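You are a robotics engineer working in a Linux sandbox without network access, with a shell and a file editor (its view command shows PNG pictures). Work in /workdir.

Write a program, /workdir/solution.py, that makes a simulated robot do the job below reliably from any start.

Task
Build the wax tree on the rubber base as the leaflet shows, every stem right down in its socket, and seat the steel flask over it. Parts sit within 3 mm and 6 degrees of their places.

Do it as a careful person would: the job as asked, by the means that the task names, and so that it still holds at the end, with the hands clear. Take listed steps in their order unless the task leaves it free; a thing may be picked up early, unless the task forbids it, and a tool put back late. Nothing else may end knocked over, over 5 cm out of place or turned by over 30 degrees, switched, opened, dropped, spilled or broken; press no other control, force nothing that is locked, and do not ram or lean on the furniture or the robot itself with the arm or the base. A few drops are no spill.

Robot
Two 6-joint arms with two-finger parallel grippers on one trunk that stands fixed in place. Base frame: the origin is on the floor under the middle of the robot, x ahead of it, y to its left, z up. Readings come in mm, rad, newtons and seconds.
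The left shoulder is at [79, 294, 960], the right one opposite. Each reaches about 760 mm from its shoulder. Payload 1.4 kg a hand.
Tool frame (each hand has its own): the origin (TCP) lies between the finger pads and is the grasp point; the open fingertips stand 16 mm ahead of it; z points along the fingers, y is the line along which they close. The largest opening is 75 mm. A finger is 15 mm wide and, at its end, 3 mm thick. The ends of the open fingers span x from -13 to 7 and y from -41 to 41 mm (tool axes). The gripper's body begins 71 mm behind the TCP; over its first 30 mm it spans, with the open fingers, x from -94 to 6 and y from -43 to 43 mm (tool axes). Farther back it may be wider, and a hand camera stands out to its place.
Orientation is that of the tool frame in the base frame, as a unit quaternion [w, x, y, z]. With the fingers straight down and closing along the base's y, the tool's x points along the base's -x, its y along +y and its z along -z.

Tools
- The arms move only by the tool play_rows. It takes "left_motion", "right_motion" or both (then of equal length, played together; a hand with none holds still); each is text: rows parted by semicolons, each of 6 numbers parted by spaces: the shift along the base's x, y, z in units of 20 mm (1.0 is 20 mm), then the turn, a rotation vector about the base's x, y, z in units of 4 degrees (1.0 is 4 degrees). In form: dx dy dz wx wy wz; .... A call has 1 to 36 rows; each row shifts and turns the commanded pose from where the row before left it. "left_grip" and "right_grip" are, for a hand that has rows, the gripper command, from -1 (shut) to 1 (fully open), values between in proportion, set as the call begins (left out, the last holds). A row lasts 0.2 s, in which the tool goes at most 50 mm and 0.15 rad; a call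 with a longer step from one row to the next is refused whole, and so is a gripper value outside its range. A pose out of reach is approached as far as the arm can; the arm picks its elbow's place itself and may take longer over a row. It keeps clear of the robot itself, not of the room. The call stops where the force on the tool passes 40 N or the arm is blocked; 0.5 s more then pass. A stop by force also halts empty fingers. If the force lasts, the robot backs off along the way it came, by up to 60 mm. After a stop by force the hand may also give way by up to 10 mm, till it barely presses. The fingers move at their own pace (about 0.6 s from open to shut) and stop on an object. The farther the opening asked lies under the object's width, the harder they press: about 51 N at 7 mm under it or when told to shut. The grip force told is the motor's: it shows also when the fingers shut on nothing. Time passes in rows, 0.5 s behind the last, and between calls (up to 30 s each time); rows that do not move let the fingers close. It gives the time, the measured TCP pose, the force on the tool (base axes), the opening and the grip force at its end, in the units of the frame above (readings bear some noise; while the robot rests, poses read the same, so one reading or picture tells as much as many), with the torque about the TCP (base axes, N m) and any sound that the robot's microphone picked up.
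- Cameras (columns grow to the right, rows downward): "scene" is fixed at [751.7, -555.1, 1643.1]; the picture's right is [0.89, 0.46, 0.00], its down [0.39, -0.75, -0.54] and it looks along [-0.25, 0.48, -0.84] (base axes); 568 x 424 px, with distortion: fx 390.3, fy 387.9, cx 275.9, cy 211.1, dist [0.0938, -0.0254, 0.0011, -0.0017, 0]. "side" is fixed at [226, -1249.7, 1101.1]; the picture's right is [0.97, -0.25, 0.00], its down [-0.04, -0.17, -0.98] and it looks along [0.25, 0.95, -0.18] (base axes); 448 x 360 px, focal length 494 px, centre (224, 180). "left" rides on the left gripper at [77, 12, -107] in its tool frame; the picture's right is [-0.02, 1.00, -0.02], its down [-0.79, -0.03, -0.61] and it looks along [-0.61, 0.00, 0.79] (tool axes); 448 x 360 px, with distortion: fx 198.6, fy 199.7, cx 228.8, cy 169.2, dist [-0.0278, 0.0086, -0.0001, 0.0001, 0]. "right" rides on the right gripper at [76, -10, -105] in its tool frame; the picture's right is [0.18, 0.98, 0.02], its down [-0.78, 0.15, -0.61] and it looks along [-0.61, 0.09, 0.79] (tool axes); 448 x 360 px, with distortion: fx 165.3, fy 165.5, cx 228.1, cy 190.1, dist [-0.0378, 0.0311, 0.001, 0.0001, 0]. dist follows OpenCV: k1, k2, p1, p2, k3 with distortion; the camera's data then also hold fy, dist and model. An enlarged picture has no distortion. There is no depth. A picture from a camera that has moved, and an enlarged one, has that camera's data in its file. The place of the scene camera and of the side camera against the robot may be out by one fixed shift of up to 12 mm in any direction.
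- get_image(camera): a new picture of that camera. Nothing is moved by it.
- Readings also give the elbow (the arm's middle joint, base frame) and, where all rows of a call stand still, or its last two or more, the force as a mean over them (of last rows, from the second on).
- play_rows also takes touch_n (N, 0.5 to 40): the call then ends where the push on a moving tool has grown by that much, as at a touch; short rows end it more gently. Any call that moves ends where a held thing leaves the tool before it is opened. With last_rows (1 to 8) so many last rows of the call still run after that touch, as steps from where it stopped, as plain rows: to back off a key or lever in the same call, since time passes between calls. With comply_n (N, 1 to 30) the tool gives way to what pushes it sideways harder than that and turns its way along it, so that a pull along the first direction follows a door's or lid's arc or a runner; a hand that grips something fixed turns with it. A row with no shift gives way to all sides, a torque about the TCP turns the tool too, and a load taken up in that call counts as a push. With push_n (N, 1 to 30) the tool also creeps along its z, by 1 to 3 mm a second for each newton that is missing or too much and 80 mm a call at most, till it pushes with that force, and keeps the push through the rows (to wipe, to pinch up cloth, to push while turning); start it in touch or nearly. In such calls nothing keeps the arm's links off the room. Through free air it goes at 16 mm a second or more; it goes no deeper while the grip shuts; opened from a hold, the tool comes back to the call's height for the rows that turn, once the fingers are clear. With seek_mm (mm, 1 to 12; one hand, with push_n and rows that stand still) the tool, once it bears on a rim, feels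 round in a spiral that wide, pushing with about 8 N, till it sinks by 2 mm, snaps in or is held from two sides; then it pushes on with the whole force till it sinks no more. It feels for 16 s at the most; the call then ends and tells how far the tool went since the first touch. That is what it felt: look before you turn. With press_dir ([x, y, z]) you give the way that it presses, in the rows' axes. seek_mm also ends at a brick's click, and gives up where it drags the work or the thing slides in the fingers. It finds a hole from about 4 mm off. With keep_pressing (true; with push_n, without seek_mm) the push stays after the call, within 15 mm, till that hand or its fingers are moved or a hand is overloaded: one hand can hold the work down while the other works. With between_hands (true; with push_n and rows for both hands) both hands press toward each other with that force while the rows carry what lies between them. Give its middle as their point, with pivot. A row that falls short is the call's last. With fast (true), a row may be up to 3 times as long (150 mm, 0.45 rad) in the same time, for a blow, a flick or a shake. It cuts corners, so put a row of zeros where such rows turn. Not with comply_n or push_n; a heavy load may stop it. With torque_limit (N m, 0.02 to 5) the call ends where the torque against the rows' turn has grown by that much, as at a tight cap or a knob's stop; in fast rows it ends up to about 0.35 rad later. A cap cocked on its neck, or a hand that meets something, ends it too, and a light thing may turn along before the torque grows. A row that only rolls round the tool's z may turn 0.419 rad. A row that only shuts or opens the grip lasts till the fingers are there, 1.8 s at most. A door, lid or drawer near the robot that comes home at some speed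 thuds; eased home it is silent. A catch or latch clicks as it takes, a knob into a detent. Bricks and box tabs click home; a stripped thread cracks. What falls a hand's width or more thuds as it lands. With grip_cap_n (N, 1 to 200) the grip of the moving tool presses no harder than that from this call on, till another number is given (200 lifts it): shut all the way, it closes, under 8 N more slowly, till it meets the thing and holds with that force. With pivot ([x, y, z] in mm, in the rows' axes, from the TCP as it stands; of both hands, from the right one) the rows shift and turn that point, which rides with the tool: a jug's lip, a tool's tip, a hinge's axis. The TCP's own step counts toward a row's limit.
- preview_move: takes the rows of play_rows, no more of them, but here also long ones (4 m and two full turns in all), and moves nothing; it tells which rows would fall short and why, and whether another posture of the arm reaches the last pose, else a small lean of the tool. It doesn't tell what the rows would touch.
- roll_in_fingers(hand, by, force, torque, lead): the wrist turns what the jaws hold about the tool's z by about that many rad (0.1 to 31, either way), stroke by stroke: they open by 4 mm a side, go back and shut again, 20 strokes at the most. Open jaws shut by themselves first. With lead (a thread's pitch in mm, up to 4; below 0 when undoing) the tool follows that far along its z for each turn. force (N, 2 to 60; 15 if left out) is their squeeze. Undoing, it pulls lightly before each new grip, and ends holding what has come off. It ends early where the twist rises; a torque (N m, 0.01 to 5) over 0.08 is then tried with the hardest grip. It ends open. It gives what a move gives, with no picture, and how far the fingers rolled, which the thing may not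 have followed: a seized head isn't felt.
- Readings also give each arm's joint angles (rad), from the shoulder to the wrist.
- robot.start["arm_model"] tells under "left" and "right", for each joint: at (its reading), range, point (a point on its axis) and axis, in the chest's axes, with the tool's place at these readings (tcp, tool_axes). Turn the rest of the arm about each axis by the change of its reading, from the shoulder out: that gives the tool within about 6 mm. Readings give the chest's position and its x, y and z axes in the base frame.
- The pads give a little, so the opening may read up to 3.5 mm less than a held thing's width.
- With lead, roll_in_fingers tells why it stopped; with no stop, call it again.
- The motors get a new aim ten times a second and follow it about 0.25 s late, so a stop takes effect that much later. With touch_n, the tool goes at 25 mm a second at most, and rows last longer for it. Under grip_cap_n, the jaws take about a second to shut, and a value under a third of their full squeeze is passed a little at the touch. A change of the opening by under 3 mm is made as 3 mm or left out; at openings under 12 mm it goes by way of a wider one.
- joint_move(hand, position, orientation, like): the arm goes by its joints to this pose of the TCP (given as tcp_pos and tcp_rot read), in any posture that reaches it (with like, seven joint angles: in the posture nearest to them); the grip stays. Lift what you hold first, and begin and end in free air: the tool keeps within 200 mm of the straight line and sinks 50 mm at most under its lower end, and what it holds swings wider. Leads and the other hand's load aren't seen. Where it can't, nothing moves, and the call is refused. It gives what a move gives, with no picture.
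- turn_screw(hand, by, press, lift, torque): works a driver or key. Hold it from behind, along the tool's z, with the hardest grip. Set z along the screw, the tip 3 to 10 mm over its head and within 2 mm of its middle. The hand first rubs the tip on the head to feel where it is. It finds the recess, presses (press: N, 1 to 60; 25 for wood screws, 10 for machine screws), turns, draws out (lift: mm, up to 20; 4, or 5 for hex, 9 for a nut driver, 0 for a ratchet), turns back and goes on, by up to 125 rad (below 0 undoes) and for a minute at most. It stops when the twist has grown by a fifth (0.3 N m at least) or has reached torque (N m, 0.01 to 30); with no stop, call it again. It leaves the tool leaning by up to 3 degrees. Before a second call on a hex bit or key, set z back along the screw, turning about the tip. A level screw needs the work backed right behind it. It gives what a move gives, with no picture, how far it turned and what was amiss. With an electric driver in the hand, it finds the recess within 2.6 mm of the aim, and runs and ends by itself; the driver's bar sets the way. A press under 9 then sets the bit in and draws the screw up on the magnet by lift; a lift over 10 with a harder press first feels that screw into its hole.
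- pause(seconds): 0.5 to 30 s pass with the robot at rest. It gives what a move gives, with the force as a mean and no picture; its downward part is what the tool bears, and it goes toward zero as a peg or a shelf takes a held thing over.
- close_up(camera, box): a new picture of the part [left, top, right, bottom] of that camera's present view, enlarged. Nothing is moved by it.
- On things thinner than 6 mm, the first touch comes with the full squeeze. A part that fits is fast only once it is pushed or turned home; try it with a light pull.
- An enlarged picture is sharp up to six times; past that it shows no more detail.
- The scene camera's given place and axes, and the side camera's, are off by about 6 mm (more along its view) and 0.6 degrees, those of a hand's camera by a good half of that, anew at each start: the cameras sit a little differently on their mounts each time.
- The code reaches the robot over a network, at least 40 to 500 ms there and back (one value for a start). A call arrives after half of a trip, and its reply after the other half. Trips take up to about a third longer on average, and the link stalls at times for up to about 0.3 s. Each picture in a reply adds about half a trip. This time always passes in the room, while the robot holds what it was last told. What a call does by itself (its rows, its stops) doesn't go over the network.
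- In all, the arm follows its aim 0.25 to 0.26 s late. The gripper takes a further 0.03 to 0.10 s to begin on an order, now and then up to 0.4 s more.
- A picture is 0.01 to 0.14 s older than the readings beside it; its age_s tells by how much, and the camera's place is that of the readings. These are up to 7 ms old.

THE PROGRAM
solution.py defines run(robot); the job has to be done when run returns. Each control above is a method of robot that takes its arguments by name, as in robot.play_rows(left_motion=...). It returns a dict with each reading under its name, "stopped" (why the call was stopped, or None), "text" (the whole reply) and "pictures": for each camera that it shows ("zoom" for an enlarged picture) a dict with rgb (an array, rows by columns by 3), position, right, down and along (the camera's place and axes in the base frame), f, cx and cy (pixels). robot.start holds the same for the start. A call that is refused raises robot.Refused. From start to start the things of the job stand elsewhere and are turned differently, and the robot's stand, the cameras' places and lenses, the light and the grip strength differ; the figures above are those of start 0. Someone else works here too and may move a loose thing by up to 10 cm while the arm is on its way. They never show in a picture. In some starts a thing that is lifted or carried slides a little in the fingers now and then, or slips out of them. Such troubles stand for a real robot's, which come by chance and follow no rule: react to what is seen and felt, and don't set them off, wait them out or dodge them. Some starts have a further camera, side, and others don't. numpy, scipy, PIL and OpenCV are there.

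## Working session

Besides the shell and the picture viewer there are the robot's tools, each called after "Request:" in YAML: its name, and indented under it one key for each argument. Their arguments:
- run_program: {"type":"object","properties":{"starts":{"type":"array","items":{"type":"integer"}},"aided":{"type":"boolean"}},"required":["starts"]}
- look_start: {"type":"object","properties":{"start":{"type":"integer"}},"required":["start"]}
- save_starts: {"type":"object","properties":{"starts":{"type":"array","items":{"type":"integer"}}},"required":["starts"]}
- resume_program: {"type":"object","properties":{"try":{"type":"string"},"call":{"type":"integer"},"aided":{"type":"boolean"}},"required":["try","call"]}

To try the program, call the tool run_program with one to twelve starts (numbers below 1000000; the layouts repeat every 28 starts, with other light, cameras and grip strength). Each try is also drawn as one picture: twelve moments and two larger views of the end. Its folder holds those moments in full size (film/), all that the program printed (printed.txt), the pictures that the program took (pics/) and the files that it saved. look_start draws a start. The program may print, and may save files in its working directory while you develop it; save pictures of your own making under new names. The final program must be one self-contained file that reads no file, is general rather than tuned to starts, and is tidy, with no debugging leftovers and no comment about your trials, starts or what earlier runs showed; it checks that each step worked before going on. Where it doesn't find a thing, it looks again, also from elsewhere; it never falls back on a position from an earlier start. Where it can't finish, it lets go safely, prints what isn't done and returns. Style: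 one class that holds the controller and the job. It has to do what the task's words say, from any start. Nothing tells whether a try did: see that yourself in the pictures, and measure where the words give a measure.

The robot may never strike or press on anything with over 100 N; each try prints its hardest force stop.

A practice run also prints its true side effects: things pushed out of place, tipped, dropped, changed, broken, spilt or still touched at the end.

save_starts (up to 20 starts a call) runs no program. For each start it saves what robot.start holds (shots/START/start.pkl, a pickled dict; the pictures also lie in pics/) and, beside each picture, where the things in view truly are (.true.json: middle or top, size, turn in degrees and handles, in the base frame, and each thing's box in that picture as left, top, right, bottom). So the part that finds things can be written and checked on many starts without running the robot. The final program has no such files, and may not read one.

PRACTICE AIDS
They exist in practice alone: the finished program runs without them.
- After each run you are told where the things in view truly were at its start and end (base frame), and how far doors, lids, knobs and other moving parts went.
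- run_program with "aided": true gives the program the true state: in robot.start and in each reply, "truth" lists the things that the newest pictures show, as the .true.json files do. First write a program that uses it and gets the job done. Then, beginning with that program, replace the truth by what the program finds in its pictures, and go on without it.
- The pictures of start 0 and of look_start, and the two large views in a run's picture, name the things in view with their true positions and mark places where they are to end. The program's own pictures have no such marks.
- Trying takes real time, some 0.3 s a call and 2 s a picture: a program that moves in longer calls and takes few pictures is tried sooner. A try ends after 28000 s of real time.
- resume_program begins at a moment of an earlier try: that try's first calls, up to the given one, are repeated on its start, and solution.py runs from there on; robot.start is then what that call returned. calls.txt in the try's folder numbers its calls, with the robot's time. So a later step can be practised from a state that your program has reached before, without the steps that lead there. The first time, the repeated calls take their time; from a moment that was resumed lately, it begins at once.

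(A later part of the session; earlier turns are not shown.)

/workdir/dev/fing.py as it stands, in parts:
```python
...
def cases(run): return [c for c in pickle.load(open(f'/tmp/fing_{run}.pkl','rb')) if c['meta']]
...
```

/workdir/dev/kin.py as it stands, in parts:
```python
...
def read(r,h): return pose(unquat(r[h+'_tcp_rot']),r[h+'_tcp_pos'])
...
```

```bash
cd /workdir && cat src/j_job.py; cat dev/debug.py
```

```text
    # ------------------------------------------------------------ finding the parts

    def go_home(self, arm):
        if np.any(arm.goal != arm.home) and not self.is_laden(arm):
            if self.route(arm, arm.home, self.body(arm.other)) is None:
                self.arrive(arm, [tool_at(arm, arm.home)], self.bench.T[:3, 3] + HANDY_PLACE, [], Z)
            self.travel(arm, arm.home)

    def stand_back(self):
        for arm in self.arms * 2:
            with contextlib.suppress(RuntimeError):
                self.go_home(arm)

    def tour(self, thorough):
        """Searches the bench with the hands' cameras from several places; unless thorough, only till all parts are found."""
        for (aside, slant), (arm, side) in itertools.product(((300, 0.3), (50, 0.8)), zip(self.arms, (1, -1))):
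            if not arm.load and (thorough or len(self.known()) < len(self.things)):
                ahead = np.mean([HANDY_PLACE] + [self.middle(thing) for thing in self.known()], axis=0)[0]
                with contextlib.suppress(RuntimeError):
                    self.take_post(arm, self.bench.T[:3, 3] + [ahead, side * aside, 0], unit(np.array([-0.25, side * slant, 1])), 330)
                    self.scan(arm.camera)
                    self.go_home(arm)

    def survey(self):
        """Gets to know the arms, the parts and the free room on the bench."""
        self.scan(self.fixed_cameras[0])
        for arm in self.arms:
            if not arm.friction.any():
                self.look_at_fingers(arm.camera, arm)
                self.scan(arm.camera)
                self.set_opening(arm, 20)
                self.look_at_fingers(arm.camera, arm)
                self.measure_friction(arm)
        self.scan(self.fixed_cameras[0])
        self.tour(True)
        self.surveyed, self.woodwork = True, self.holders()
        log("missing", [thing.kind.name for thing in self.things if not thing.found], "unsure", [thing.kind.name for thing in self.known() if not thing.sure])  # DEV

    def search(self, kind):
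        """Looks for a missing part from where the hands are, then with all cameras and from other places."""
        log("SEARCH", kind.name)  # DEV
        for arm in self.arms:
            if self.missing(kind):
                self.scan(arm.camera)
        if self.missing(kind):
            self.stand_back()
        for camera in self.fixed_cameras + [arm.camera for arm in self.arms]:
            if self.missing(kind):
                self.scan(camera)
        if self.missing(kind):
            self.tour(False)
        for thing in self.missing(kind):
            thing.handled, self.mistakes = True, []

    def arms_for(self, thing):
        """The arms in the order in which they suit a close look at a part."""
        return sorted(itertools.filterfalse(self.is_laden, self.arms), key=lambda arm: (bool(arm.load), np.linalg.norm(arm.foot - self.middle(thing))))

    def inspect(self, thing):
        """Takes a close look at a part and at the room round it."""
        arm = self.arms_for(thing)[0]
        self.go_home(arm.other)
        self.take_post(arm, self.middle(thing), unit(Z + self.random.normal(0, 0.4, 3)), 230 + 130 * (self.failures % 2))
        thing.checked = True
        log("INSPECT", thing.kind.name)  # DEV
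        if not self.look(arm.camera, [thing])[0]:
            self.lose(thing)
        self.scan(arm.camera)

    def find_base(self):
        """Finds where the base is and how it is turned."""
        if not self.base.found:
            self.search(BASE)
        for arm in self.arms_for(self.base) * self.base.found:
            tree = self.carried_by(self.base)
            self.go_home(arm.other)
            self.take_post(arm, self.middle(self.base), unit(Z - 0.6 * X * bool(tree)), 230 if tree else 190)
            if tree:
                self.check_turn(self.base)
            if self.look(arm.camera, [self.base] + tree)[0] if tree else self.read_hole(arm.camera):
                self.base.checked = True
                return
        self.lose(self.base)
        raise RuntimeError("the base is not to be seen")

    def check_tree(self, things):
        """Looks at parts of the tree from several sides, and notes whether they still sit well.

        One that does not show where nothing hides it is missing.
        """
        sightings, misses = np.zeros((2, len(things)))
        self.unsettle(self.base, 2)
        for arm in [arm for arm in self.arms * 4 if not arm.load][:4]:
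            due = list(itertools.compress(things, sightings < 2))
            if due:
                focus = np.mean([self.middle(thing) for thing in due], axis=0)
                self.take_post(arm, focus, unit(Z + self.random.normal(0, 0.5, 3)), 170, None,
                               [nearest_few(self.surface(thing), self.middle(thing) + 30 * Z) for thing in due], self.scenery_round(focus))
                seen = self.look(arm.camera, [*{thing.parent: 0 for thing in things}, *things])[-len(things):]
                sightings += seen
                misses += ~seen & [self.shown(arm.camera, thing) > 0.6 for thing in things]
        for thing, seen, missed in zip(things, sightings, misses):
            thing.checked = True
            log("  tree", thing.kind.name, seen, missed, (self.misfit(thing, thing.seat).all * [1, 1, 1, 57, 57, 57]).round(1))  # DEV
            if seen:
                thing.seated = self.sits_well(thing, 2 * thing.seated) or bool(self.carried_by(thing))
            elif (missed > 1 or not thing.seated) and not self.carried_by(thing):
                self.lose(thing)

    # ------------------------------------------------------------ the job

    def occupant(self, seat):
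        return next((thing for thing in self.things if thing.seat is seat and thing.seated), None)

    def steps(self):
        """The leaflet's steps, each as the seats that it fills."""
        yield [sprue_seat(self.base)]
        sprue = self.occupant(sprue_seat(self.base))
        for tier, kind in enumerate(TIERS):
            yield [hub_seat(sprue, tier)]
            yield ring_seats(self.occupant(hub_seat(sprue, tier)), kind)
        yield [flask_seat(self.base)]

    def open_seats(self):
        """What is left of the first step that is not done."""
        return next(filter(None, ([seat for seat in seats if not self.occupant(seat)] for seats in self.steps())), [])

    def choose_site(self):
        """A place for the base where the hands get at all sides of the tree, or None if they do where it is."""
        spots = np.unique(self.free_spots(self.base, 4) + self.free_spots(self.base, 4, self.small_parts()), axis=0)
        sites = [self.bench_seat(BASE, spot, yaw * DEG) for spot in spots for yaw in range(0, 90, 15)]
        racked = list(filter(self.is_in_rack, self.known()))
        fetching = {arm: sum(min(self.taking_costs(arm, ring, self.world(ring)).min(), 18) / len(racked) for ring in racked) for arm in self.arms}
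        costs = [self.site_cost(make_seat(BASE, self.bench, self.base.T, 0), fetching) - 5] + [self.site_cost(site, fetching) for site in sites]
        log("site", np.round([*fetching.values()]), self.base.T[:2, 3].round(), round(costs[0] + 5), round(min(costs[1:], default=0)), sites and sites[np.argmin(costs[1:])].T[:2, 3])  # DEV
        return ([None] + sites)[np.argmin(costs)]

    def move_base(self, site):
        """Picks up the base, or first a part that lies where the base is to go."""
        for thing in self.small_parts(site):
            spots = [spot for spot in self.free_spots(thing, 30) if np.linalg.norm(spot - site.T[:3, 3]) > 115][:4]
            if spots:
                return self.fetch([self.bench_seat(thing.kind, spot, yaw) for spot in spots for yaw in thing.kind.rests[0].yaws[::3]], [thing])
        self.fetch([site])

    def fetch(self, seats, things=None):
        """Picks up a part for one of some seats, the hardest seat first."""
        kind = seats[0].kind
        things = things or [thing for thing in self.known() if thing.kind is kind and not thing.seated]
        things = [thing for thing in things if thing.seat in seats] or things
        if not things:
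            self.search(kind)
            raise RuntimeError(f"a {kind.name} was missing")
        fitting = [self.seat_costs(seat) for seat in seats]
        ways = [self.ways_to_fit(thing, self.world(thing), self.lift_for(thing), fitting) for thing in things]
        costs = np.minimum([[way[0] for way in row] for row in ways], 1000)
        log("costs", costs.min(1).round(), costs.min(0).round())  # DEV
        i, j = min(zip(*linear_sum_assignment(costs)), key=lambda pair: costs[pair] - 2 * min(50, *map(np.min, fitting[pair[1]].values())))
        thing, (cost, arm, grip) = things[i], ways[i][j]
        if cost < np.inf:
            thing.bound_for = seats[j]
            return self.pick(arm, thing, grip)
        way = (np.inf,)
        if thing.checked and self.is_in_rack(thing):
            way = self.way_to_swivel(thing)
        elif thing.checked and kind in TIERS and abs(self.world(thing)[2, 1]) > 0.9:
            way = self.way_to_draw(thing)
        if way[0] < np.inf:
            return self.draw(thing, *way[1:])
        self.inspect(thing)
        raise RuntimeError(f"no hand could take the {kind.name}")

    def deliver(self, arm):
        """Takes what a hand holds a step nearer to its seat: into it, into the other hand or to a better place."""
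        kind, seat = arm.load.kind, arm.load.bound_for
        fitting, direct = self.seat_costs(seat), self.vary(self.fitting_costs(arm, seat, held=True)) + RELAY_COST * (arm.tries // 2)
        passing = self.way_to_pass(arm, fitting) if kind in TIERS and direct.min() > PASSING_COST + min(fitting[arm.other].min(), 20) + 4 else (np.inf,)
        relay = self.way_to_relay(arm, fitting) if min(direct.min(), passing[0]) > RELAY_COST else (np.inf,)
        log("  direct", direct.min().round(1), "passing", round(passing[0], 1), "relay", round(relay[0], 1))  # DEV
        if min(direct.min(), passing[0], relay[0]) == np.inf:
            self.put_aside(arm)
        elif relay[0] < min(direct.min(), passing[0]):
            self.set_down(arm, *relay[1:])
        elif passing[0] < direct.min():
            self.hand_over(arm, *passing[1:])
        elif seat.parent is self.bench:
            self.set_down(arm, seat, kind.twins[direct.argmin()])
        else:
            self.insert(arm, seat, kind.twins[direct.argmin()])

    def recover(self):
        """After a step has failed: gets the hands clear, and finds out what has become of the parts in question."""
        known = self.known()
        for arm in self.arms:
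            if arm.way_out is not None:
                arm.trim = arm.free_trim
                self.back_out(arm)
        for arm in self.arms:
            if arm.load and (arm.width < 0.7 or not self.find_in_hand(arm)):
                if arm.width < 0.35 * arm.grip.width:
                    self.lose(arm.load)
                else:
                    self.put_aside(arm)
        while self.doubted:
            thing = self.doubted[-1]
            if thing.found and thing.parent is self.bench:
                self.lose(thing)
                for neighbour in filter(self.is_in_rack, self.known() if self.is_in_rack(thing) else ()):
                    self.unsettle(neighbour, 5)
            elif thing.found and thing.parent in self.things:
                self.find_base()
                self.check_tree([thing])
            self.doubted.pop()
        for kind in {thing.kind for thing in known if not thing.found}:
            self.search(kind)
        if self.failures % 3 == 0:
            self.stand_back()

    def next_step(self):
        carrier, seats = next((arm for arm in self.arms if arm.load), None), self.open_seats()
        unchecked = [thing for thing in self.things if thing.kind in TIERS and thing.seated and not thing.checked]
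        if not self.surveyed:
            self.survey()
        elif not self.base.checked:
            self.find_base()
        elif carrier and (carrier.load.bound_for.parent is self.bench or carrier.load.bound_for in seats):
            self.deliver(carrier)
        elif carrier:
            self.put_aside(carrier)
        elif unchecked and seats[0].kind not in TIERS:
            self.find_base()
            self.check_tree(unchecked)
        elif self.base.seated or self.carried_by(self.base) or not (site := self.choose_site()):
            self.fetch(seats)
        else:
            self.move_base(site)

    def build(self):
        """Works through the leaflet till it is done, or till step after step has brought nothing."""
        most = idle = 0
        while self.open_seats() and idle < 30:
            self.checkpoint()  # DEV
            try:
                if self.troubled:
                    self.recover()
                self.troubled = False
                self.next_step()
            except (RuntimeError, ValueError, cv2.error, self.robot.Refused) as trouble:
                log(f"TROUBLE [{self.robot.n}]", trouble)  # DEV
                self.troubled, self.failures = str(trouble), self.failures + 1
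            done = sum(thing.seated for thing in self.things)
            idle, self.failures = (0, 0) if done > most else (idle + 1, self.failures)
            most = max(most, done)

    def finish(self):
        """Puts down what is still held, takes the hands clear and tells how far the job got."""
        for arm in self.arms * 3:
            with contextlib.suppress(RuntimeError, self.robot.Refused):
                self.back_out(arm)
                if arm.load:
                    self.put_aside(arm)
                self.go_home(arm)
        left = [thing.kind.name for thing in self.things[1:] if not thing.seated]
        print(f"Not done ({self.troubled or 'no headway'}). Not in place: {', '.join(left)}." if left else "The tree is built and the flask is seated.")


def run(robot):
    builder = WaxTreeBuilder(robot)
    try:
        builder.build()
    finally:
        builder.finish()

# ================= DEV harness
import pickle, time, traceback, os
np.set_printoptions(precision=2, suppress=True, linewidth=220)
SAVE = False
MAXFAIL = 16
import io, zlib, base64
def shared():
    S = {}
    for k in set(PARTS):
        S[k.name] = k
        for i, r in enumerate(k.rests+k.falls): S[k.name, i] = r
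    return S
def seat_table(things):
    return [sprue_seat(things[0]), flask_seat(things[0])]+[hub_seat(things[2], i) for i in range(3)]+[x for h in things[3:6] for k in TIERS for x in ring_seats(h, k)]
def dump_state(b):
    ids = {id(v): k for k, v in shared().items()}; ids.update({id(a.lookouts): 'none' for a in b.arms}); ids[id(Record)] = 'Record'; f = io.BytesIO()
    class P(pickle.Pickler):
        def persistent_id(_, o): return ids.get(id(o))
    P(f).dump(({k: v for k, v in vars(b).items() if k not in ('robot', 'film', 'meas', 'arr', 'cases', 'last_fit', 'pending')}, seat_table(b.things))); return zlib.compress(f.getvalue())
def load_state(b, data):
    S = shared() | {'none': None, 'Record': Record}; L = [a.lookouts for a in b.arms]
    class U(pickle.Unpickler):
        def persistent_load(_, k): return S[k]
    V, old = U(io.BytesIO(zlib.decompress(data))).load(); fresh = b.frames; vars(b).update(V); new = dict(zip(old, seat_table(b.things)))
    for f, g in zip(b.frames, fresh):
        for k, v in vars(g).items(): vars(f).setdefault(k, v)
    for t in b.things:
        if not hasattr(t, 'witness'): t.witness, t.sure = np.zeros(3), t.found
    b.surveyed = V.get('surveyed', True)
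    for a, l in zip(b.arms, L): a.lookouts = l; vars(a).setdefault('free_trim', a.trim)
    for t in b.things:
        for k in ('seat', 'bound_for'):
            if getattr(t, k, None) in new: setattr(t, k, new[getattr(t, k)])
LOG = open('log.txt', 'w')
def log(*a): print(*a, file=LOG, flush=True)
def draw(view, fits, k=1):
    im = cv2.resize((255*(view.rgb[..., ::-1]/255)**.75).astype(np.uint8), None, fx=k, fy=k, interpolation=cv2.INTER_CUBIC)
    for f in fits:
        if f is None: continue
        for p, g, o in zip(pixels(view, apply(f.T, f.edge.local)), f.good, f.edge.outline):
            cv2.circle(im, tuple(np.round((p+.5)*k-.5).astype(int).tolist()), 0 if g else 1, ((0, 255, 255) if o else (255, 255, 0)) if g else (255, 0, 255), -1)
    return im
class Tap:
    def __init__(s, robot): s.r = robot; s.start = globals().get('START', robot.start); s.Refused = robot.Refused; s.n = 0; s.tape = []; s.wait = 0
    def __getattr__(s, name):
        def call(**k):
            s.n += 1; t = time.time()
            try: r = getattr(s.r, name)(**k)
            except s.Refused as e:
                s.tape.append((name, k, str(e))); log(f'[{s.n}] refused', name, e); raise
            finally: s.wait += time.time()-t
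            s.tape.append((name, k, {a: ({c: {x: y for x, y in p.items() if x != 'rgb'} for c, p in b.items()} if a == 'pictures' else b) for a, b in r.items() if a != 'text'}))
            if r.get('stopped') or 'out of reach' in r['text'] or 'sound' in r['text'] or 'heard' in r['text']: log(f'[{s.n}] !!', [l for l in r['text'].split('\n') if not l.startswith(('left_', 'right_', 'chest', 'clock'))])
            return r
        return call
class Dbg(WaxTreeBuilder):
    def __init__(s, robot):
        s.film = {}; s.meas = []; s.arr = []; s.cases = []; super().__init__(robot)
    def checkpoint(s):
        os.makedirs('ck', exist_ok=True); open(f'ck/{s.robot.n}.pkl', 'wb').write(dump_state(s)); log(f'  ck [{s.robot.n}]')
        if s.failures > MAXFAIL: raise KeyError('gave up')
    def note_fit(s, arm, thing, seat):
        m = s.misfit(thing, seat).all; log(f'  fit [{s.robot.n}]', m[:3].round(1), (m[3:]/DEG).round(1), 'F', np.round(s.reply[arm.name+'_ft_force']), 'lag', difference(tool_at(arm, arm.goal), arm.T)[:3].round(1))
    def note_arrival(s, arm, start): s.pending = (arm, start)
    def observe(s, arm, *things, **k):
        r = super().observe(arm, *things, **k)
        if getattr(s, 'pending', None):
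            a, st = s.pending; s.pending = None; s.arr.append(dict(n=s.robot.n, arm=a.name, start=st, goal=a.goal, trim=a.trim, lead=a.lead, read=a.read, q=a.q, err=a.errors.copy(), J=a.motion[:, :6]))
        return r
    def keep(s, view, tag):
        view.fits = getattr(view, 'fits', [])+[s.last_fit]; view.tags = getattr(view, 'tags', [])+[tag]
        s.film[view.n] = (view.camera.name+' '+' '.join(view.tags), cv2.imencode('.jpg', draw(view, view.fits), [1, 88])[1].tobytes())
    def photograph(s, *a, **k):
        v = super().photograph(*a, **k); v.n = s.robot.n; return v
    def track(s, view, thing):
        s.quiet = True; s.tries = 0
        if SAVE:
            g, J = s.relation(thing, view.camera); m = s.middle(thing); eye = s.world(view.camera)
            s.cases.append((view.n, view.camera.name, thing.kind.name, g, J@s.doubt@J.T, eye, m, [(i.shape.points, i.shape.faces, i.T, i.colour, i.middle, i.radius) for i in s.scenery(view.camera) if i.owner is not thing and occluders([i], eye, m, thing.kind.shape.radius+5)]))
        ok = super().track(view, thing); s.quiet = False; s.report(view, thing, thing.kind, ok); return ok
    def measure(s, view, frame, kind, *a, **k):
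        ok = super().measure(view, frame, kind, *a, **k)
        if getattr(s, 'quiet', 0): s.tries += 1
        else: s.tries = 1; s.report(view, frame, kind, ok)
        return ok
    def report(s, view, frame, kind, ok):
        f = s.last_fit; name = getattr(kind, 'name', 'fingers')[:6]
        if ok: s.meas.append((view.n, view.camera.name, name, f.T, f.info, {a.name: a.read for a in s.arms}, frame.parent is s.bench, s.world(frame), getattr(frame, 'name', '')))
        t = f'{name} '+(f'q{f.quality:.2f} n{f.support} s{f.stem.sum()}/{len(f.stem)} m{f.twist@np.linalg.solve(s.last_doubt, f.twist):.0f}' if f else '-')+('*'*(s.tries-1) if ok else ' NO')
        log(f'      [{view.n}] {view.camera.name} {t}', np.r_[f.twist[:3], f.twist[3:]/DEG].round(1) if f else ''); s.keep(view, t)
    def identify(s, view, kind, places):
        ok = super().identify(view, kind, places); f = s.last_fit
        log(f'    [{view.n}] identify', view.camera.name, kind.name, places[0].round(), f and round(f.quality, 2), ok)
        if not hasattr(view, 'fits'): s.keep(view, f'?{kind.name[:6]} {f and round(f.quality, 2)}')
        return ok
def run(robot):
    tap = Tap(robot); t0 = time.time(); b = Dbg(tap)
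    try: main(b)
    except Exception: log(traceback.format_exc()); print(traceback.format_exc().strip().split('\n')[-1])
    finally:
        if 'truth' in robot.start:
            for c in ('left', 'right', 'scene'): tap.get_image(camera=c)
        print('seated', sum(t.seated for t in b.things[1:]), f'calls {tap.n} time {time.time()-t0:.0f} wait {tap.wait:.0f}')
        pickle.dump(b.film, open('film.pkl', 'wb')); pickle.dump(b.cases, open('cases.pkl', 'wb')); pickle.dump(b.arr, open('arr.pkl', 'wb')); pickle.dump(b.meas, open('meas.pkl', 'wb')); pickle.dump((tap.start, tap.tape), open('tape.pkl', 'wb'))
```

```bash
cd /workdir && cat src/c_vision.py
```

```text
# ---------------------------------------------------------------- finding a shape's pose in a picture

GLARE = 0.25  # pixels by which a bright background eats into an outline


def lens_of(picture):
    return Record(f=picture["f"], centre=np.array([picture["cx"], picture["cy"]]) - 0.5,
                  size=np.array(picture["rgb"].shape[1::-1]))


def view_of(picture, camera, scale=1):
    view = lens_of(picture)
    view.f, view.centre, view.size = scale * view.f, scale * (view.centre + 0.5) - 0.5, scale * view.size
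    view.image = cv2.GaussianBlur(cv2.resize(picture["rgb"], tuple(view.size)).astype(np.float32), (0, 0), 0.7)
    view.camera, view.tints, view.fields = camera, {}, {}
    view.rgb = cv2.resize(picture["rgb"], tuple(view.size))  # DEV
    return view


def tint(view, colour):
    """How much each pixel looks like a wax colour: above 0 where it does."""
    if colour not in view.tints:
        r, g, b = np.moveaxis(np.log(view.image + 12), 2, 0)
        view.tints[colour] = {"red": lambda: r - g - np.maximum(0.26 + 0.8 * (b - g), np.clip(0.23 + 0.7 * (g - b), 0.3, 0.52)),
                              "green": lambda: np.minimum(g - r - 0.3, 2 * (g - b)),
                              "blue": lambda: np.minimum(np.minimum(b - g - 0.12, b - r - 0.35), 2 * (g - r)),
                              "purple": lambda: np.minimum(b - g - 0.15, 2 * (r - g))}[colour]()
    return view.tints[colour]


def pixels(view, points):
    """Where points, given in the camera's frame, show in the picture."""
    return view.f * points[..., :2] / np.maximum(points[..., 2:], 1.0) + view.centre


def in_view(view, points, border=0.0):
    uv = pixels(view, points) / view.size
    return (points[..., 2] > 30) & ((uv > border) & (uv < 1 - border)).all(-1)


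def shows_colour(view, colour, points):
    column, row = np.clip(np.rint(pixels(view, points)), 0, view.size - 1).astype(int).T
    return tint(view, colour)[row, column] > -0.05


def rays(view, uv):
    xy = (np.atleast_2d(uv) - view.centre) / view.f
    return np.c_[xy, np.ones(len(xy))]


def first_hits(triangles, directions):
    """For each ray from the origin, one over how far along it the first triangle is met; 0 for none."""
    planes = np.cross(np.roll(triangles, -1, 1), np.roll(triangles, -2, 1))
    volume = np.sum(planes[:, 0] * triangles[:, 0], axis=1)
    facing = volume < -1e-6
    a, b, c = np.moveaxis(planes[facing] / volume[facing, None, None], 1, 0).astype(np.float32) @ directions.T.astype(np.float32)
    return np.where((a >= 0) & (b >= 0) & (c >= 0), a + b + c, 0).max(0, initial=0)


def nearness(triangles, directions):
    """For each ray of a camera the inverse depth of the first triangle that it meets, 0 for none."""
    ahead = triangles[..., 2].min(1) > 1
    flat = triangles[..., :2] / np.maximum(triangles[..., 2:], 1)
    beside = ((flat.min(1) > directions[:, :2].max(0)) | (flat.max(1) < directions[:, :2].min(0))).any(1)
    return first_hits(triangles[~(ahead & beside)], directions)


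def visible_share(points, eyes, scenery):
    """For each of many eyes, the share of some points that the scenery does not hide."""
    triangles = np.vstack([apply(item.T, item.shape.points)[item.shape.faces] for item in scenery])
    return np.mean([first_hits(triangles - point, eyes - point) < 1 for point in points], axis=0)


def nearest_few(points, focus):
    return points[np.argsort(np.linalg.norm(points - focus, axis=1))[np.arange(9) ** 2]]


def occluders(scenery, eye, middle, radius, colour=None):
    """Triangles, in the frame of a camera at eye, of what shows near a ball; and whether they have this colour."""
    back = inverse(eye)
    centres = apply(back, [middle] + [item.middle for item in scenery])
    cones = np.arcsin(np.minimum(np.array([radius] + [item.radius for item in scenery]) / np.linalg.norm(centres, axis=1), 1))
    near = np.arccos(np.clip(unit(centres) @ unit(centres[0]), -1, 1)) < cones + cones[0]
    return [(apply(back @ item.T, item.shape.points)[item.shape.faces], item.colour == colour)
            for item in itertools.compress(scenery, near[1:])]


def prop(shape, T, colour="", owner=None):
    """An item of scenery: something that may hide a thing."""
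    return Record(shape=shape, T=T, colour=colour, owner=owner, middle=apply(T, shape.middle),
                  radius=shape.radius * np.linalg.norm(T[:3, 0]))


def contour(view, shape, T, others=(), creases=True, step=3.0):
    """Points along the visible edges of a shape at pose T in the camera's frame.

    others lists (triangles, has the same colour) of what else is in view. Points of the outline,
    where the colour ends, are told from those on inner edges; their normals point outwards.
    A face that is seen at a glancing angle mirrors the room, so its colour can't be counted on.
    """
    points = apply(T, shape.points)
    facing = -np.sum((shape.normals @ T[:3, :3].T) * unit(points[shape.faces[:, 0]]), axis=1)
    left, right = facing[shape.edges[:, 2:]].T > 0
    mirrors = (facing > 0) & (facing < 0.4)
    glancing = mirrors[shape.edges[:, 2:]].any(1) & shape.sharp
    chosen = ((left != right) | (left & shape.sharp & (creases | glancing))) & (points[shape.edges[:, :2], 2].min(1) > 20)
    ends = np.where(left[chosen, None], shape.edges[chosen, :2], shape.edges[chosen, 1::-1])
    along = np.diff(pixels(view, points[ends]), axis=1)[:, 0]
    length = np.linalg.norm(along, axis=1)
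    total = np.cumsum(length)
    marks = np.arange(step / 2, length.sum() - 1e-6, max(min(step, length.sum() / 120), 1.2, length.sum() / 900))
    index = np.searchsorted(total, marks)
    share = ((total[index] - marks) / length[index])[:, None]
    ends, glancing = ends[index], glancing[chosen][index]
    local = share * shape.points[ends[:, 0]] + (1 - share) * shape.points[ends[:, 1]]
    normal = unit(along[index][:, ::-1] * [-1, 1])
    seen = apply(T, local)
    uv = pixels(view, seen)
    keep = ((uv > 3) & (uv < view.size - 4)).all(1)
    outline = np.zeros(len(uv), bool)
    if keep.any():
        probes = rays(view, np.vstack([uv[keep] + k * normal[keep] for k in (0.3, 2.5, -2.5)]))
        limit = 1 / (seen[keep, 2] - 0.6)
        own = nearness(points[shape.faces], probes[:2 * keep.sum()]).reshape(2, -1)
        visible, free = own[0] < limit, own[1] == 0
        for triangles, alike in others:
            near = nearness(triangles, probes).reshape(3, -1)
            visible &= near.max(0) < limit
            free &= (near[1] == 0) | (not alike)
        outline[keep] = free
        glancing[keep] |= free & (nearness(points[shape.faces[mirrors & (facing < 0.3)]], probes[2 * keep.sum():]) > 0)
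        keep[keep] = visible & (free | creases | glancing[keep])
    return Record(local=local[keep], uv=uv[keep], normal=normal[keep], outline=outline[keep], glancing=glancing[keep],
                  ends=ends[keep], share=share[keep],  # DEV
                  )


def image_motion(view, T, local):
    """How the pixels of a shape's points move with a nudge of its pose: (points, 2, 6)."""
    seen = apply(T, local)
    lens = np.zeros((len(seen), 2, 3))
    lens[:, 0, 0] = lens[:, 1, 1] = 1
    lens[:, :, 2] = -seen[:, :2] / seen[:, 2:]
    sliding = (lens * (view.f / seen[:, 2, None, None])) @ T[:3, :3]
    return np.concatenate([sliding, np.cross(local[:, None], sliding)], axis=2)


def find_edges(view, colour, edge, reach):
    """For each contour point: how far along its normal the picture has that edge, and whether it has one."""
    steps = np.arange(-reach - 3, reach + 3.1, 0.5)
    grid = (edge.uv[:, None] + steps[:, None] * edge.normal[:, None]).astype(np.float32)

    def sample(image):
        return cv2.remap(image, grid, None, cv2.INTER_CUBIC, borderMode=cv2.BORDER_REPLICATE)

    colours = sample(view.image)
    change = (colours[:, 7:-3] - colours[:, 3:-7]) / (colours[:, 5:-5].mean(2, keepdims=True) + 25)
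    strength = np.linalg.norm(change, axis=2)
    worth = np.minimum(strength / 0.25, 1) * (strength > 0.05)
    if colour == "black":
        worth[edge.outline] *= (change[edge.outline].sum(2) > 0.2) * np.minimum(colours[edge.outline, 10:].mean(2) / 140, 1) ** 2
    elif colour == "grey":
        worth[edge.outline] *= np.where(change[edge.outline].max(2) > 0.06, 1, 0.3)
    elif colour != "steel":
        wax = sample(tint(view, colour))
        inside, outside = wax[:, :-10], wax[:, 10:]
        ends_here = (inside - outside > 0.06) & (outside < 0.05) & (inside + 0.6 * np.maximum(inside - outside - 0.1, 0) > -0.3)
        may_end = (outside < 0.05) & (np.maximum.accumulate(inside, axis=1) > outside + 0.03)
        worth[edge.outline] *= np.where(edge.glancing[:, None], may_end, ends_here * np.minimum(inside - outside, 0.4))[edge.outline]
    before, here, after = strength[:, :-2], strength[:, 1:-1], strength[:, 2:]
    steps = steps[6:-6]
    worth = worth[:, 1:-1] * ((here >= before) & (here > after)) * np.exp(-0.5 * (steps / reach) ** 2)
    pick = np.arange(len(worth)), worth.argmax(1)
    curve = np.minimum(before[pick] - 2 * here[pick] + after[pick], -1e-6)
    return steps[pick[1]] + np.clip(0.25 * (before[pick] - after[pick]) / curve, -0.3, 0.3), worth[pick] > 0


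def fit_pose(view, kind, guess, doubt, others=(), twist=np.zeros(6), first_reach=9):
    """Pulls a shape's edges onto those of the picture, starting from a guess with covariance doubt.

    The fit's proof is 1 if a ring's stem shows where it should, and -1 if only the rest of the ring does.
    """
    state = np.r_[twist, 0.0]  # the last entry is how much the lens fattens the outline
    prior = np.zeros((7, 7))
    prior[:6, :6], prior[6, 6] = doubt, 0.25 ** 2
    for reach in [reach for reach in (20, 14, 9, 5, 3, 2, 1.5) if reach <= first_reach]:
        T = nudge(guess, state[:6])
        edge = contour(view, kind.shape, T, [(triangles * T[2, 3] / guess[2, 3], alike) for triangles, alike in others], reach <= 3 or kind.colour == "steel")
        if len(edge.uv) < 15:
            return None
        offset, found = find_edges(view, kind.colour, edge, reach)
        target = edge.uv + (offset + GLARE * edge.outline)[:, None] * edge.normal
        for width in (1.0, 0.6, 0.35, 0.3):
            T = nudge(guess, state[:6])
            slope = np.c_[np.einsum("ni,nij->nj", edge.normal, image_motion(view, T, edge.local)), edge.outline]
            miss = np.sum((target - pixels(view, apply(T, edge.local))) * edge.normal, 1) - state[6] * edge.outline
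            weight = found / (1 + (miss / (width * reach)) ** 2) ** 2 / max(1.0, reach / 3) ** 2
            weight *= np.where(edge.outline, 1.0, 0.5)
            info = slope.T @ (weight[:, None] * slope)
            state = prior @ np.linalg.solve(np.eye(7) + info @ prior, slope.T @ (weight * miss) + info @ state)
    good = found & (np.abs(miss) < 1.0)
    judged = edge.outline if edge.outline.sum() >= 15 and kind.colour != "steel" else np.ones_like(good)
    tip = judged & (edge.local[:, 2] < kind.stem)  # the stem alone tells how a ring is turned
    stem = found[tip] | shows_colour(view, kind.colour, apply(T, edge.local[tip] * Z)) if tip.any() else found[tip]
    body, stem_share = np.sum(good & judged & ~tip) / max(np.sum(judged & ~tip), 1), (stem.sum() + 3) / (len(stem) + 3)
    quality = min(good[judged].mean(), 0.3 + stem_share)
    proof = int(stem.sum() >= 6 and stem_share > 0.55) - int(len(stem) >= 12 and stem.mean() < 0.2 and body > 0.72)
    return Record(twist=state[:6], T=nudge(guess, state[:6]), support=good.sum(), quality=quality, proof=proof,
                  score=quality + good.mean() + 0.15 * proof,
                  stem=stem, guess=guess,  # DEV
                  edge=edge, target=target, good=good, weight=weight, miss=miss, slope=slope, bias=state[6],  # DEV
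                  info=info[:6, :6] - np.outer(info[6, :6], info[6, :6]) / (info[6, 6] + 1 / prior[6, 6]))


def plain_area(view, rows, columns, hue_weight):
    """Mask of the area without edges in which most of some pixels lie."""
    smooth = cv2.GaussianBlur(view.image, (0, 0), 2)
    shade = np.dstack([np.log(smooth + 15), cv2.GaussianBlur(np.log(smooth + 80) @ np.float32([-hue_weight, hue_weight, 0]), (0, 0), 2.5)])
    slopes = np.hypot(cv2.Sobel(shade, cv2.CV_32F, 1, 0), cv2.Sobel(shade, cv2.CV_32F, 0, 1)) / 8
    ridges = slopes[..., 3] * (slopes[..., 3] > 0.7 * cv2.dilate(slopes[..., 3], np.ones((7, 7))))
    slope = np.maximum(np.linalg.norm(slopes[..., :3], axis=2), ridges)
    areas = cv2.connectedComponents(cv2.erode((slope < 0.014).astype(np.uint8), np.ones((7, 7))), connectivity=4)[1]
    chosen = 1 + np.bincount(areas[rows, columns], minlength=2)[1:].argmax()
    return cv2.dilate((areas == chosen).astype(np.uint8), np.ones((13, 13)))


def edge_field(view, colour):
    """The direction of the picture's outlines at half size; for steel, as the doubled angle."""
    if colour not in view.fields:
        plain = colour in ("black", "grey", "steel")
        image = np.log(view.image.mean(2) + 20) * -4 if plain else np.clip(4 * tint(view, colour), -0.6, 0.6)
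        image = cv2.GaussianBlur(cv2.resize(image, None, fx=0.5, fy=0.5, interpolation=cv2.INTER_AREA), (0, 0), 0.7)
        field = -(cv2.Sobel(image, cv2.CV_32F, 1, 0) + 1j * cv2.Sobel(image, cv2.CV_32F, 0, 1))
        if colour == "steel":
            field = field ** 2 / (np.abs(field) + 1e-6)
        field /= np.abs(field) + 0.7
        view.fields[colour] = cv2.GaussianBlur(np.dstack([field.real, field.imag]).astype(np.float32), (0, 0), 1.0)
    return view.fields[colour]


def slide_outline(view, kind, guess, doubt, others=()):
    """Slides a shape's outline over the picture; gives the best match and the nudge that explains it."""
    edge = contour(view, kind.shape, guess, others, kind.colour == "steel", step=5.0)
    if len(edge.uv) < 10:
        return -1.0, np.zeros(6)
    motion = image_motion(view, guess, edge.local).mean(0)
    wander = motion @ doubt @ motion.T + 4 * np.eye(2)
    reach = int(min(2 * np.sqrt(wander.diagonal().max()), 130)) + 1
    direction = edge.normal @ [1, 1j]
    direction = direction ** 2 if kind.colour == "steel" else direction * edge.outline / max(edge.outline.mean(), 0.1)
    cell = (edge.uv / 2).astype(int)
    low, high = cell.min(0), cell.max(0) + 1
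    template = np.zeros((*(high - low)[::-1], 2), np.float32)
    np.add.at(template, tuple((cell - low).T[::-1]), np.c_[direction.real, direction.imag] / len(cell))
    field = np.pad(edge_field(view, kind.colour), ((reach, reach + 1), (reach, reach + 1), (0, 0)))
    match = cv2.matchTemplate(field[low[1]:high[1] + 2 * reach, low[0]:high[0] + 2 * reach], template, cv2.TM_CCORR)
    moves = 2.0 * np.dstack(np.meshgrid(*[np.arange(-reach, reach + 1)] * 2)).reshape(-1, 2)
    match = match.ravel() - 0.008 * np.sum(moves @ np.linalg.inv(wander) * moves, axis=1)
    return match.max(), doubt @ motion.T @ np.linalg.solve(wander, moves[match.argmax()])


def search_pose(view, kind, guesses, doubt, others=(), tries=3):
    """The best fit of a shape among several guesses at its pose, or None."""
    slid = sorted(((*slide_outline(view, kind, T, doubt, others), T) for T in guesses), key=lambda s: -s[0])
    fits = [fit_pose(view, kind, T, doubt, others, twist) for match, twist, T in slid[:tries] if match > 0.05]
    return max(filter(None, fits), key=lambda fit: fit.score, default=None)
```

```bash
cd /workdir && cat dev/fing.py dev/hook_fing.py; cat /tmp/f3.py; ls -la /tmp/fing_*; cat dev/replay.py; cat rs.sh mk.sh
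```

```text
exec(open('/workdir/dev/lib.py').read())
def cases(run): return [c for c in pickle.load(open(f'/tmp/fing_{run}.pkl','rb')) if c['meta']]
def vw(c): return mkview(c['meta']|{'rgb':cv2.imread(c['pic'])[...,::-1].copy()})
def sheet(ims,cols):
    ims+= [ims[0]*0]*(-len(ims)%cols); cv2.imwrite('/workdir/v/a.png',np.vstack([np.hstack(ims[i:i+cols]) for i in range(0,len(ims),cols)]))
def small(c,res):
    p=c['meta']|{'rgb':cv2.imread(c['pic'])[...,::-1].copy()}; k=min(1,res*c['guess'][2,3]/p['f'])
    rgb=cv2.resize(p['rgb'],None,fx=k,fy=k,interpolation=cv2.INTER_AREA)
    return mkview(p|dict(rgb=rgb,f=p['f']*k,cx=p['cx']*k,cy=p['cy']*k))
def ffit(c,res,col='grey'):
    v=small(c,res); k=Record(shape=fingers(c['width']),colour=col,stem=-np.inf); r=np.r_[c['ray'],0,0,0]
    D=c['doubt']+16*np.outer(r,r)+spread(.7,.4); f=search_pose(v,k,[c['guess']],D,c['others'])
    if f:
        f.s=(inverse(f.T)@c['thing'])[:3,3]@c['ray']; f.sd=np.sqrt(r@np.linalg.inv(np.linalg.inv(D)+f.info)@r); f.d=f.twist[:3]@c['ray']; f.m=f.twist@np.linalg.solve(D,f.twist)
    return v,f
import atexit
CASES=[]
_look=Dbg.look
def look(s,camera,things):
    r=_look(s,camera,things)
    fr=sys._getframe(1)
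    if fr.f_code.co_name=='observe':
        arm=fr.f_locals['arm']; who=sys._getframe(3).f_code.co_name
        if camera is not arm.camera and r.any():
            g,J=s.relation(arm,camera); k=Record(shape=fingers(arm.width),colour='black')
            th=things[-1]; _,J2=s.relation(arm,th)
            CASES.append(dict(n=s.robot.n,who=who,kind=th.kind.name,held=arm.load is th,pic=PICS.get(s.robot.n),meta=TAPE[s.robot.n-1][2].get('pictures',{}).get('zoom'),guess=g,doubt=J@s.doubt@J.T,width=arm.width,
                 others=[(t.astype(np.float32),a) for t,a in s.in_the_way(camera,arm,k)],ray=unit(10*Z-arm.camera.T[:3,3]),rel=(J2@s.doubt@J2.T)[:3,:3],thing=s.relation(th,camera)[0]))
    return r
Dbg.look=look
atexit.register(lambda: pickle.dump(CASES,open('/tmp/fing_'+sys.argv[1]+'.pkl','wb')))
exec(open('/workdir/dev/fing.py').read())
C=sum([[c|{'run':r} for c in cases('049_start'+r)] for r in sys.argv[1].split(',')],[])
for col,res in (('black',2.4),('grey',2.4),('grey',1.6)):
    G=[]; t0=time.time(); N=0
    for c in C:
        if not c['held'] or c['kind'] in ('base','flask','sprue'): continue
        if c['who']=='pick' or c['who']=='hand_over' and abs(c['width']-w)>.3 or not G: G.append([])
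        w=c['width']
        if len(G[-1])>5: continue
        v,f=ffit(c,res,col); N+=1
        G[-1].append((f.s,f.quality,f.support,f.sd,c['n'],int(c['run'])) if f else (0,0,0,9,c['n'],0))
    R=[]
    for g in map(np.array,G):
        ok=(g[:,1]>.45)&(g[:,2]>=20)&(g[:,3]<1.5)
        if ok.sum()>2: R+=list(np.c_[g[:,0]-np.median(g[ok,0]),g[:,1:]])
    R=np.array(R); print(col,res,'groups',len(G),N,len(R),'t',round((time.time()-t0)/N,2))
    for lo,hi in ((0,.3),(.3,.45),(.45,.6),(.6,.75),(.75,1.01)):
        m=(R[:,1]>=lo)&(R[:,1]<hi)&(R[:,2]>=20)&(R[:,3]<1.5); e=np.abs(R[m,0])
        if m.any(): print('  q',lo,m.sum(),'rms',np.sqrt(np.mean(e**2)).round(1),'>3:',[f'{r[5]:.0f}:{r[4]:.0f}' for r in R[m][e>3]])
-rw-r--r-- 1 agent agent 54948107 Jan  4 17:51 /tmp/fing_049_start93.pkl
-rw-r--r-- 1 agent agent 39109443 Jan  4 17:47 /tmp/fing_049_start94.pkl
# replay.py RUN [ck,ck|all] [v]: runs the present src from checkpoints on the taped replies, till the calls differ
import sys,os,glob,pickle,cv2,re,numpy as np
sys.path.insert(0,'/workdir/dev'); from crop import picmap
D=sorted(glob.glob(f'/workdir/runs/*{sys.argv[1]}'))[-1]; out='/workdir/runs/r'+D.split('/')[-1][:3]+'_s'+D.split('start')[-1]+'r'; os.makedirs(out,exist_ok=True); os.chdir(out)
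exec(compile(''.join(open(f).read() for f in sorted(glob.glob('/workdir/src/[a-y]_*.py'))+['/workdir/dev/debug.py']),'src','exec'))
ST,TAPE=pickle.load(open(D+'/tape.pkl','rb')); PICS=picmap(D); N=sorted(int(f[:-4]) for f in os.listdir(D+'/ck'))
class Off(Exception): pass
class Player:
    start=ST; Refused=KeyError; n=0
    def __getattr__(s,name):
        def call(**k):
            if s.n>=len(TAPE): raise Off
            nm,kk,r=TAPE[s.n]
            if nm!=name or k.get('camera')!=kk.get('camera') or set(k)!=set(kk): raise Off
            s.n+=1
            if isinstance(r,str): raise Off
            if name=='close_up': r={'pictures':{'zoom':r['pictures']['zoom']|{'rgb':cv2.imread(PICS[s.n])[...,::-1].copy()}}}
            return r
        return call
b=Dbg(Player()); MAXFAIL=99
if len(sys.argv)>3: exec(open(sys.argv[3]).read())
for n in (N if sys.argv[2]=='all' else [max(k for k in N if k<=int(x)) for x in sys.argv[2].split(',')]):
    load_state(b,open(f'{D}/ck/{n}.pkl','rb').read()); b.robot.n=n; log(f'  ck [{n}]')
    try:
        if b.troubled: b.recover()
        b.next_step()
    except Off: log('TROUBLE off tape',b.robot.n)
    except RuntimeError as e: log(f'TROUBLE [{b.robot.n}]',e)
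pickle.dump(b.film,open('film.pkl','wb')); print(out)

os.makedirs('ck',exist_ok=True); vars(b).pop('measure',0); open('ck/1.pkl','wb').write(dump_state(b)); pickle.dump((ST,),open('tape.pkl','wb'))
#!/bin/sh
# rs.sh RUN CALL [python statements] : solution.py that resumes from a checkpoint
d=$(ls -d runs/*$1 | tail -1)
python3 - "$d" "$2" "${3:-b.build()}" > dev/xr.py <<'PY'
import sys,base64
print(f"def main(b):\n    load_state(b,base64.b64decode(STATE)); b.robot.n={sys.argv[2]}\n    {sys.argv[3]}")
print('STATE=',base64.b64encode(open(f'{sys.argv[1]}/ck/{sys.argv[2]}.pkl','rb').read()))
import pickle,zlib,numpy as np
st=pickle.load(open(sys.argv[1]+'/tape.pkl','rb'))[0]
for p in st['pictures'].values(): p['rgb']=np.zeros_like(p['rgb'])
print('START=pickle.loads(zlib.decompress(base64.b64decode(',base64.b64encode(zlib.compress(pickle.dumps(st))),')))')
PY
./mk.sh xr
#!/bin/sh
cat src/[a-y]_*.py dev/debug.py dev/$1.py > solution.py && python3 -m py_compile solution.py
```

```bash
cd /workdir && export OMP_NUM_THREADS=1 OPENBLAS_NUM_THREADS=1 && cat dev/ed.py && cat > /tmp/f4.py <<'E'
exec(open('/workdir/dev/fing.py').read())
for r in ('93','94'):
    C=cases('049_start'+r)
    print(r,len(C),cv2.imread(C[0]['pic']).shape)
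    for who in sorted({(c['who'],c['held']) for c in C}):
        s=[np.sqrt(c['ray']@c['rel']@c['ray']) for c in C if (c['who'],c['held'])==who and c['kind'] not in ('base','flask')]
        if s: print(who,len(s),np.percentile(s,[10,50,90]).round(2))
E
python3 /tmp/f4.py; ps aux | grep replay | head; grep -n "def fingers" -A22 src/d_arm.py; grep -n "STANDOFF\|JOINT_" src/d_arm.py src/b_kinds.py | head
```

```text
def sub(f,a,b,n=1):
    f=f if '/' in f else __import__('glob').glob(f'/workdir/src/{f}_*.py')[0]
    s=open(f).read(); assert a in s,(f,a); assert n==0 or s.count(a)==1,('many',a); open(f,'w').write(s.replace(a,b))
def cut(f,a,z,b):
    f=f if '/' in f else __import__('glob').glob(f'/workdir/src/{f}_*.py')[0]
    s=open(f).read(); i=s.index(a); j=s.index(z,i+1) if z else len(s); open(f,'w').write(s[:i]+b+s[j:])
93 244 (358, 448, 3)
('check_fit', False) 10 [0.99 1.25 1.46]
('check_fit', True) 94 [0.79 0.98 2.32]
('hand_over', True) 24 [1.1  1.17 1.79]
('off_by', False) 92 [1.87 2.66 4.26]
('pick', True) 16 [1.06 1.15 1.36]
('set_down', False) 2 [1.3  1.33 1.35]
('set_down', True) 2 [0.62 0.64 0.65]
94 226 (358, 448, 3)
('check_fit', False) 11 [0.84 1.25 1.49]
('check_fit', True) 109 [0.7  0.92 1.13]
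('hand_over', True) 10 [1.01 1.16 1.45]
('off_by', False) 74 [1.73 2.31 3.66]
('pick', True) 14 [1.03 1.17 1.52]
('set_down', False) 2 [1.37 1.52 1.66]
('set_down', True) 2 [0.83 1.31 1.8 ]
agent    18682  0.0  0.0   4320  2688 ?        S    17:57   0:00 grep replay
src/d_arm.py:5:JOINT_OFFSET = np.array([0.012, 0.015, 0.015, 0.03, 0.03, 0.05])  # how far the joints may be from their readings
src/d_arm.py:6:JOINT_DRIFT = np.array([0.002, 0.006, 0.006, 0.006, 0.006, 0.006])  # how much that changes over a radian of travel
src/d_arm.py:7:JOINT_PLAY = np.array([0.003, 0.0015, 0.0015, 0.004, 0.005, 0.006])  # how much of it is new after each move
src/d_arm.py:18:STANDOFF = 35.0
```

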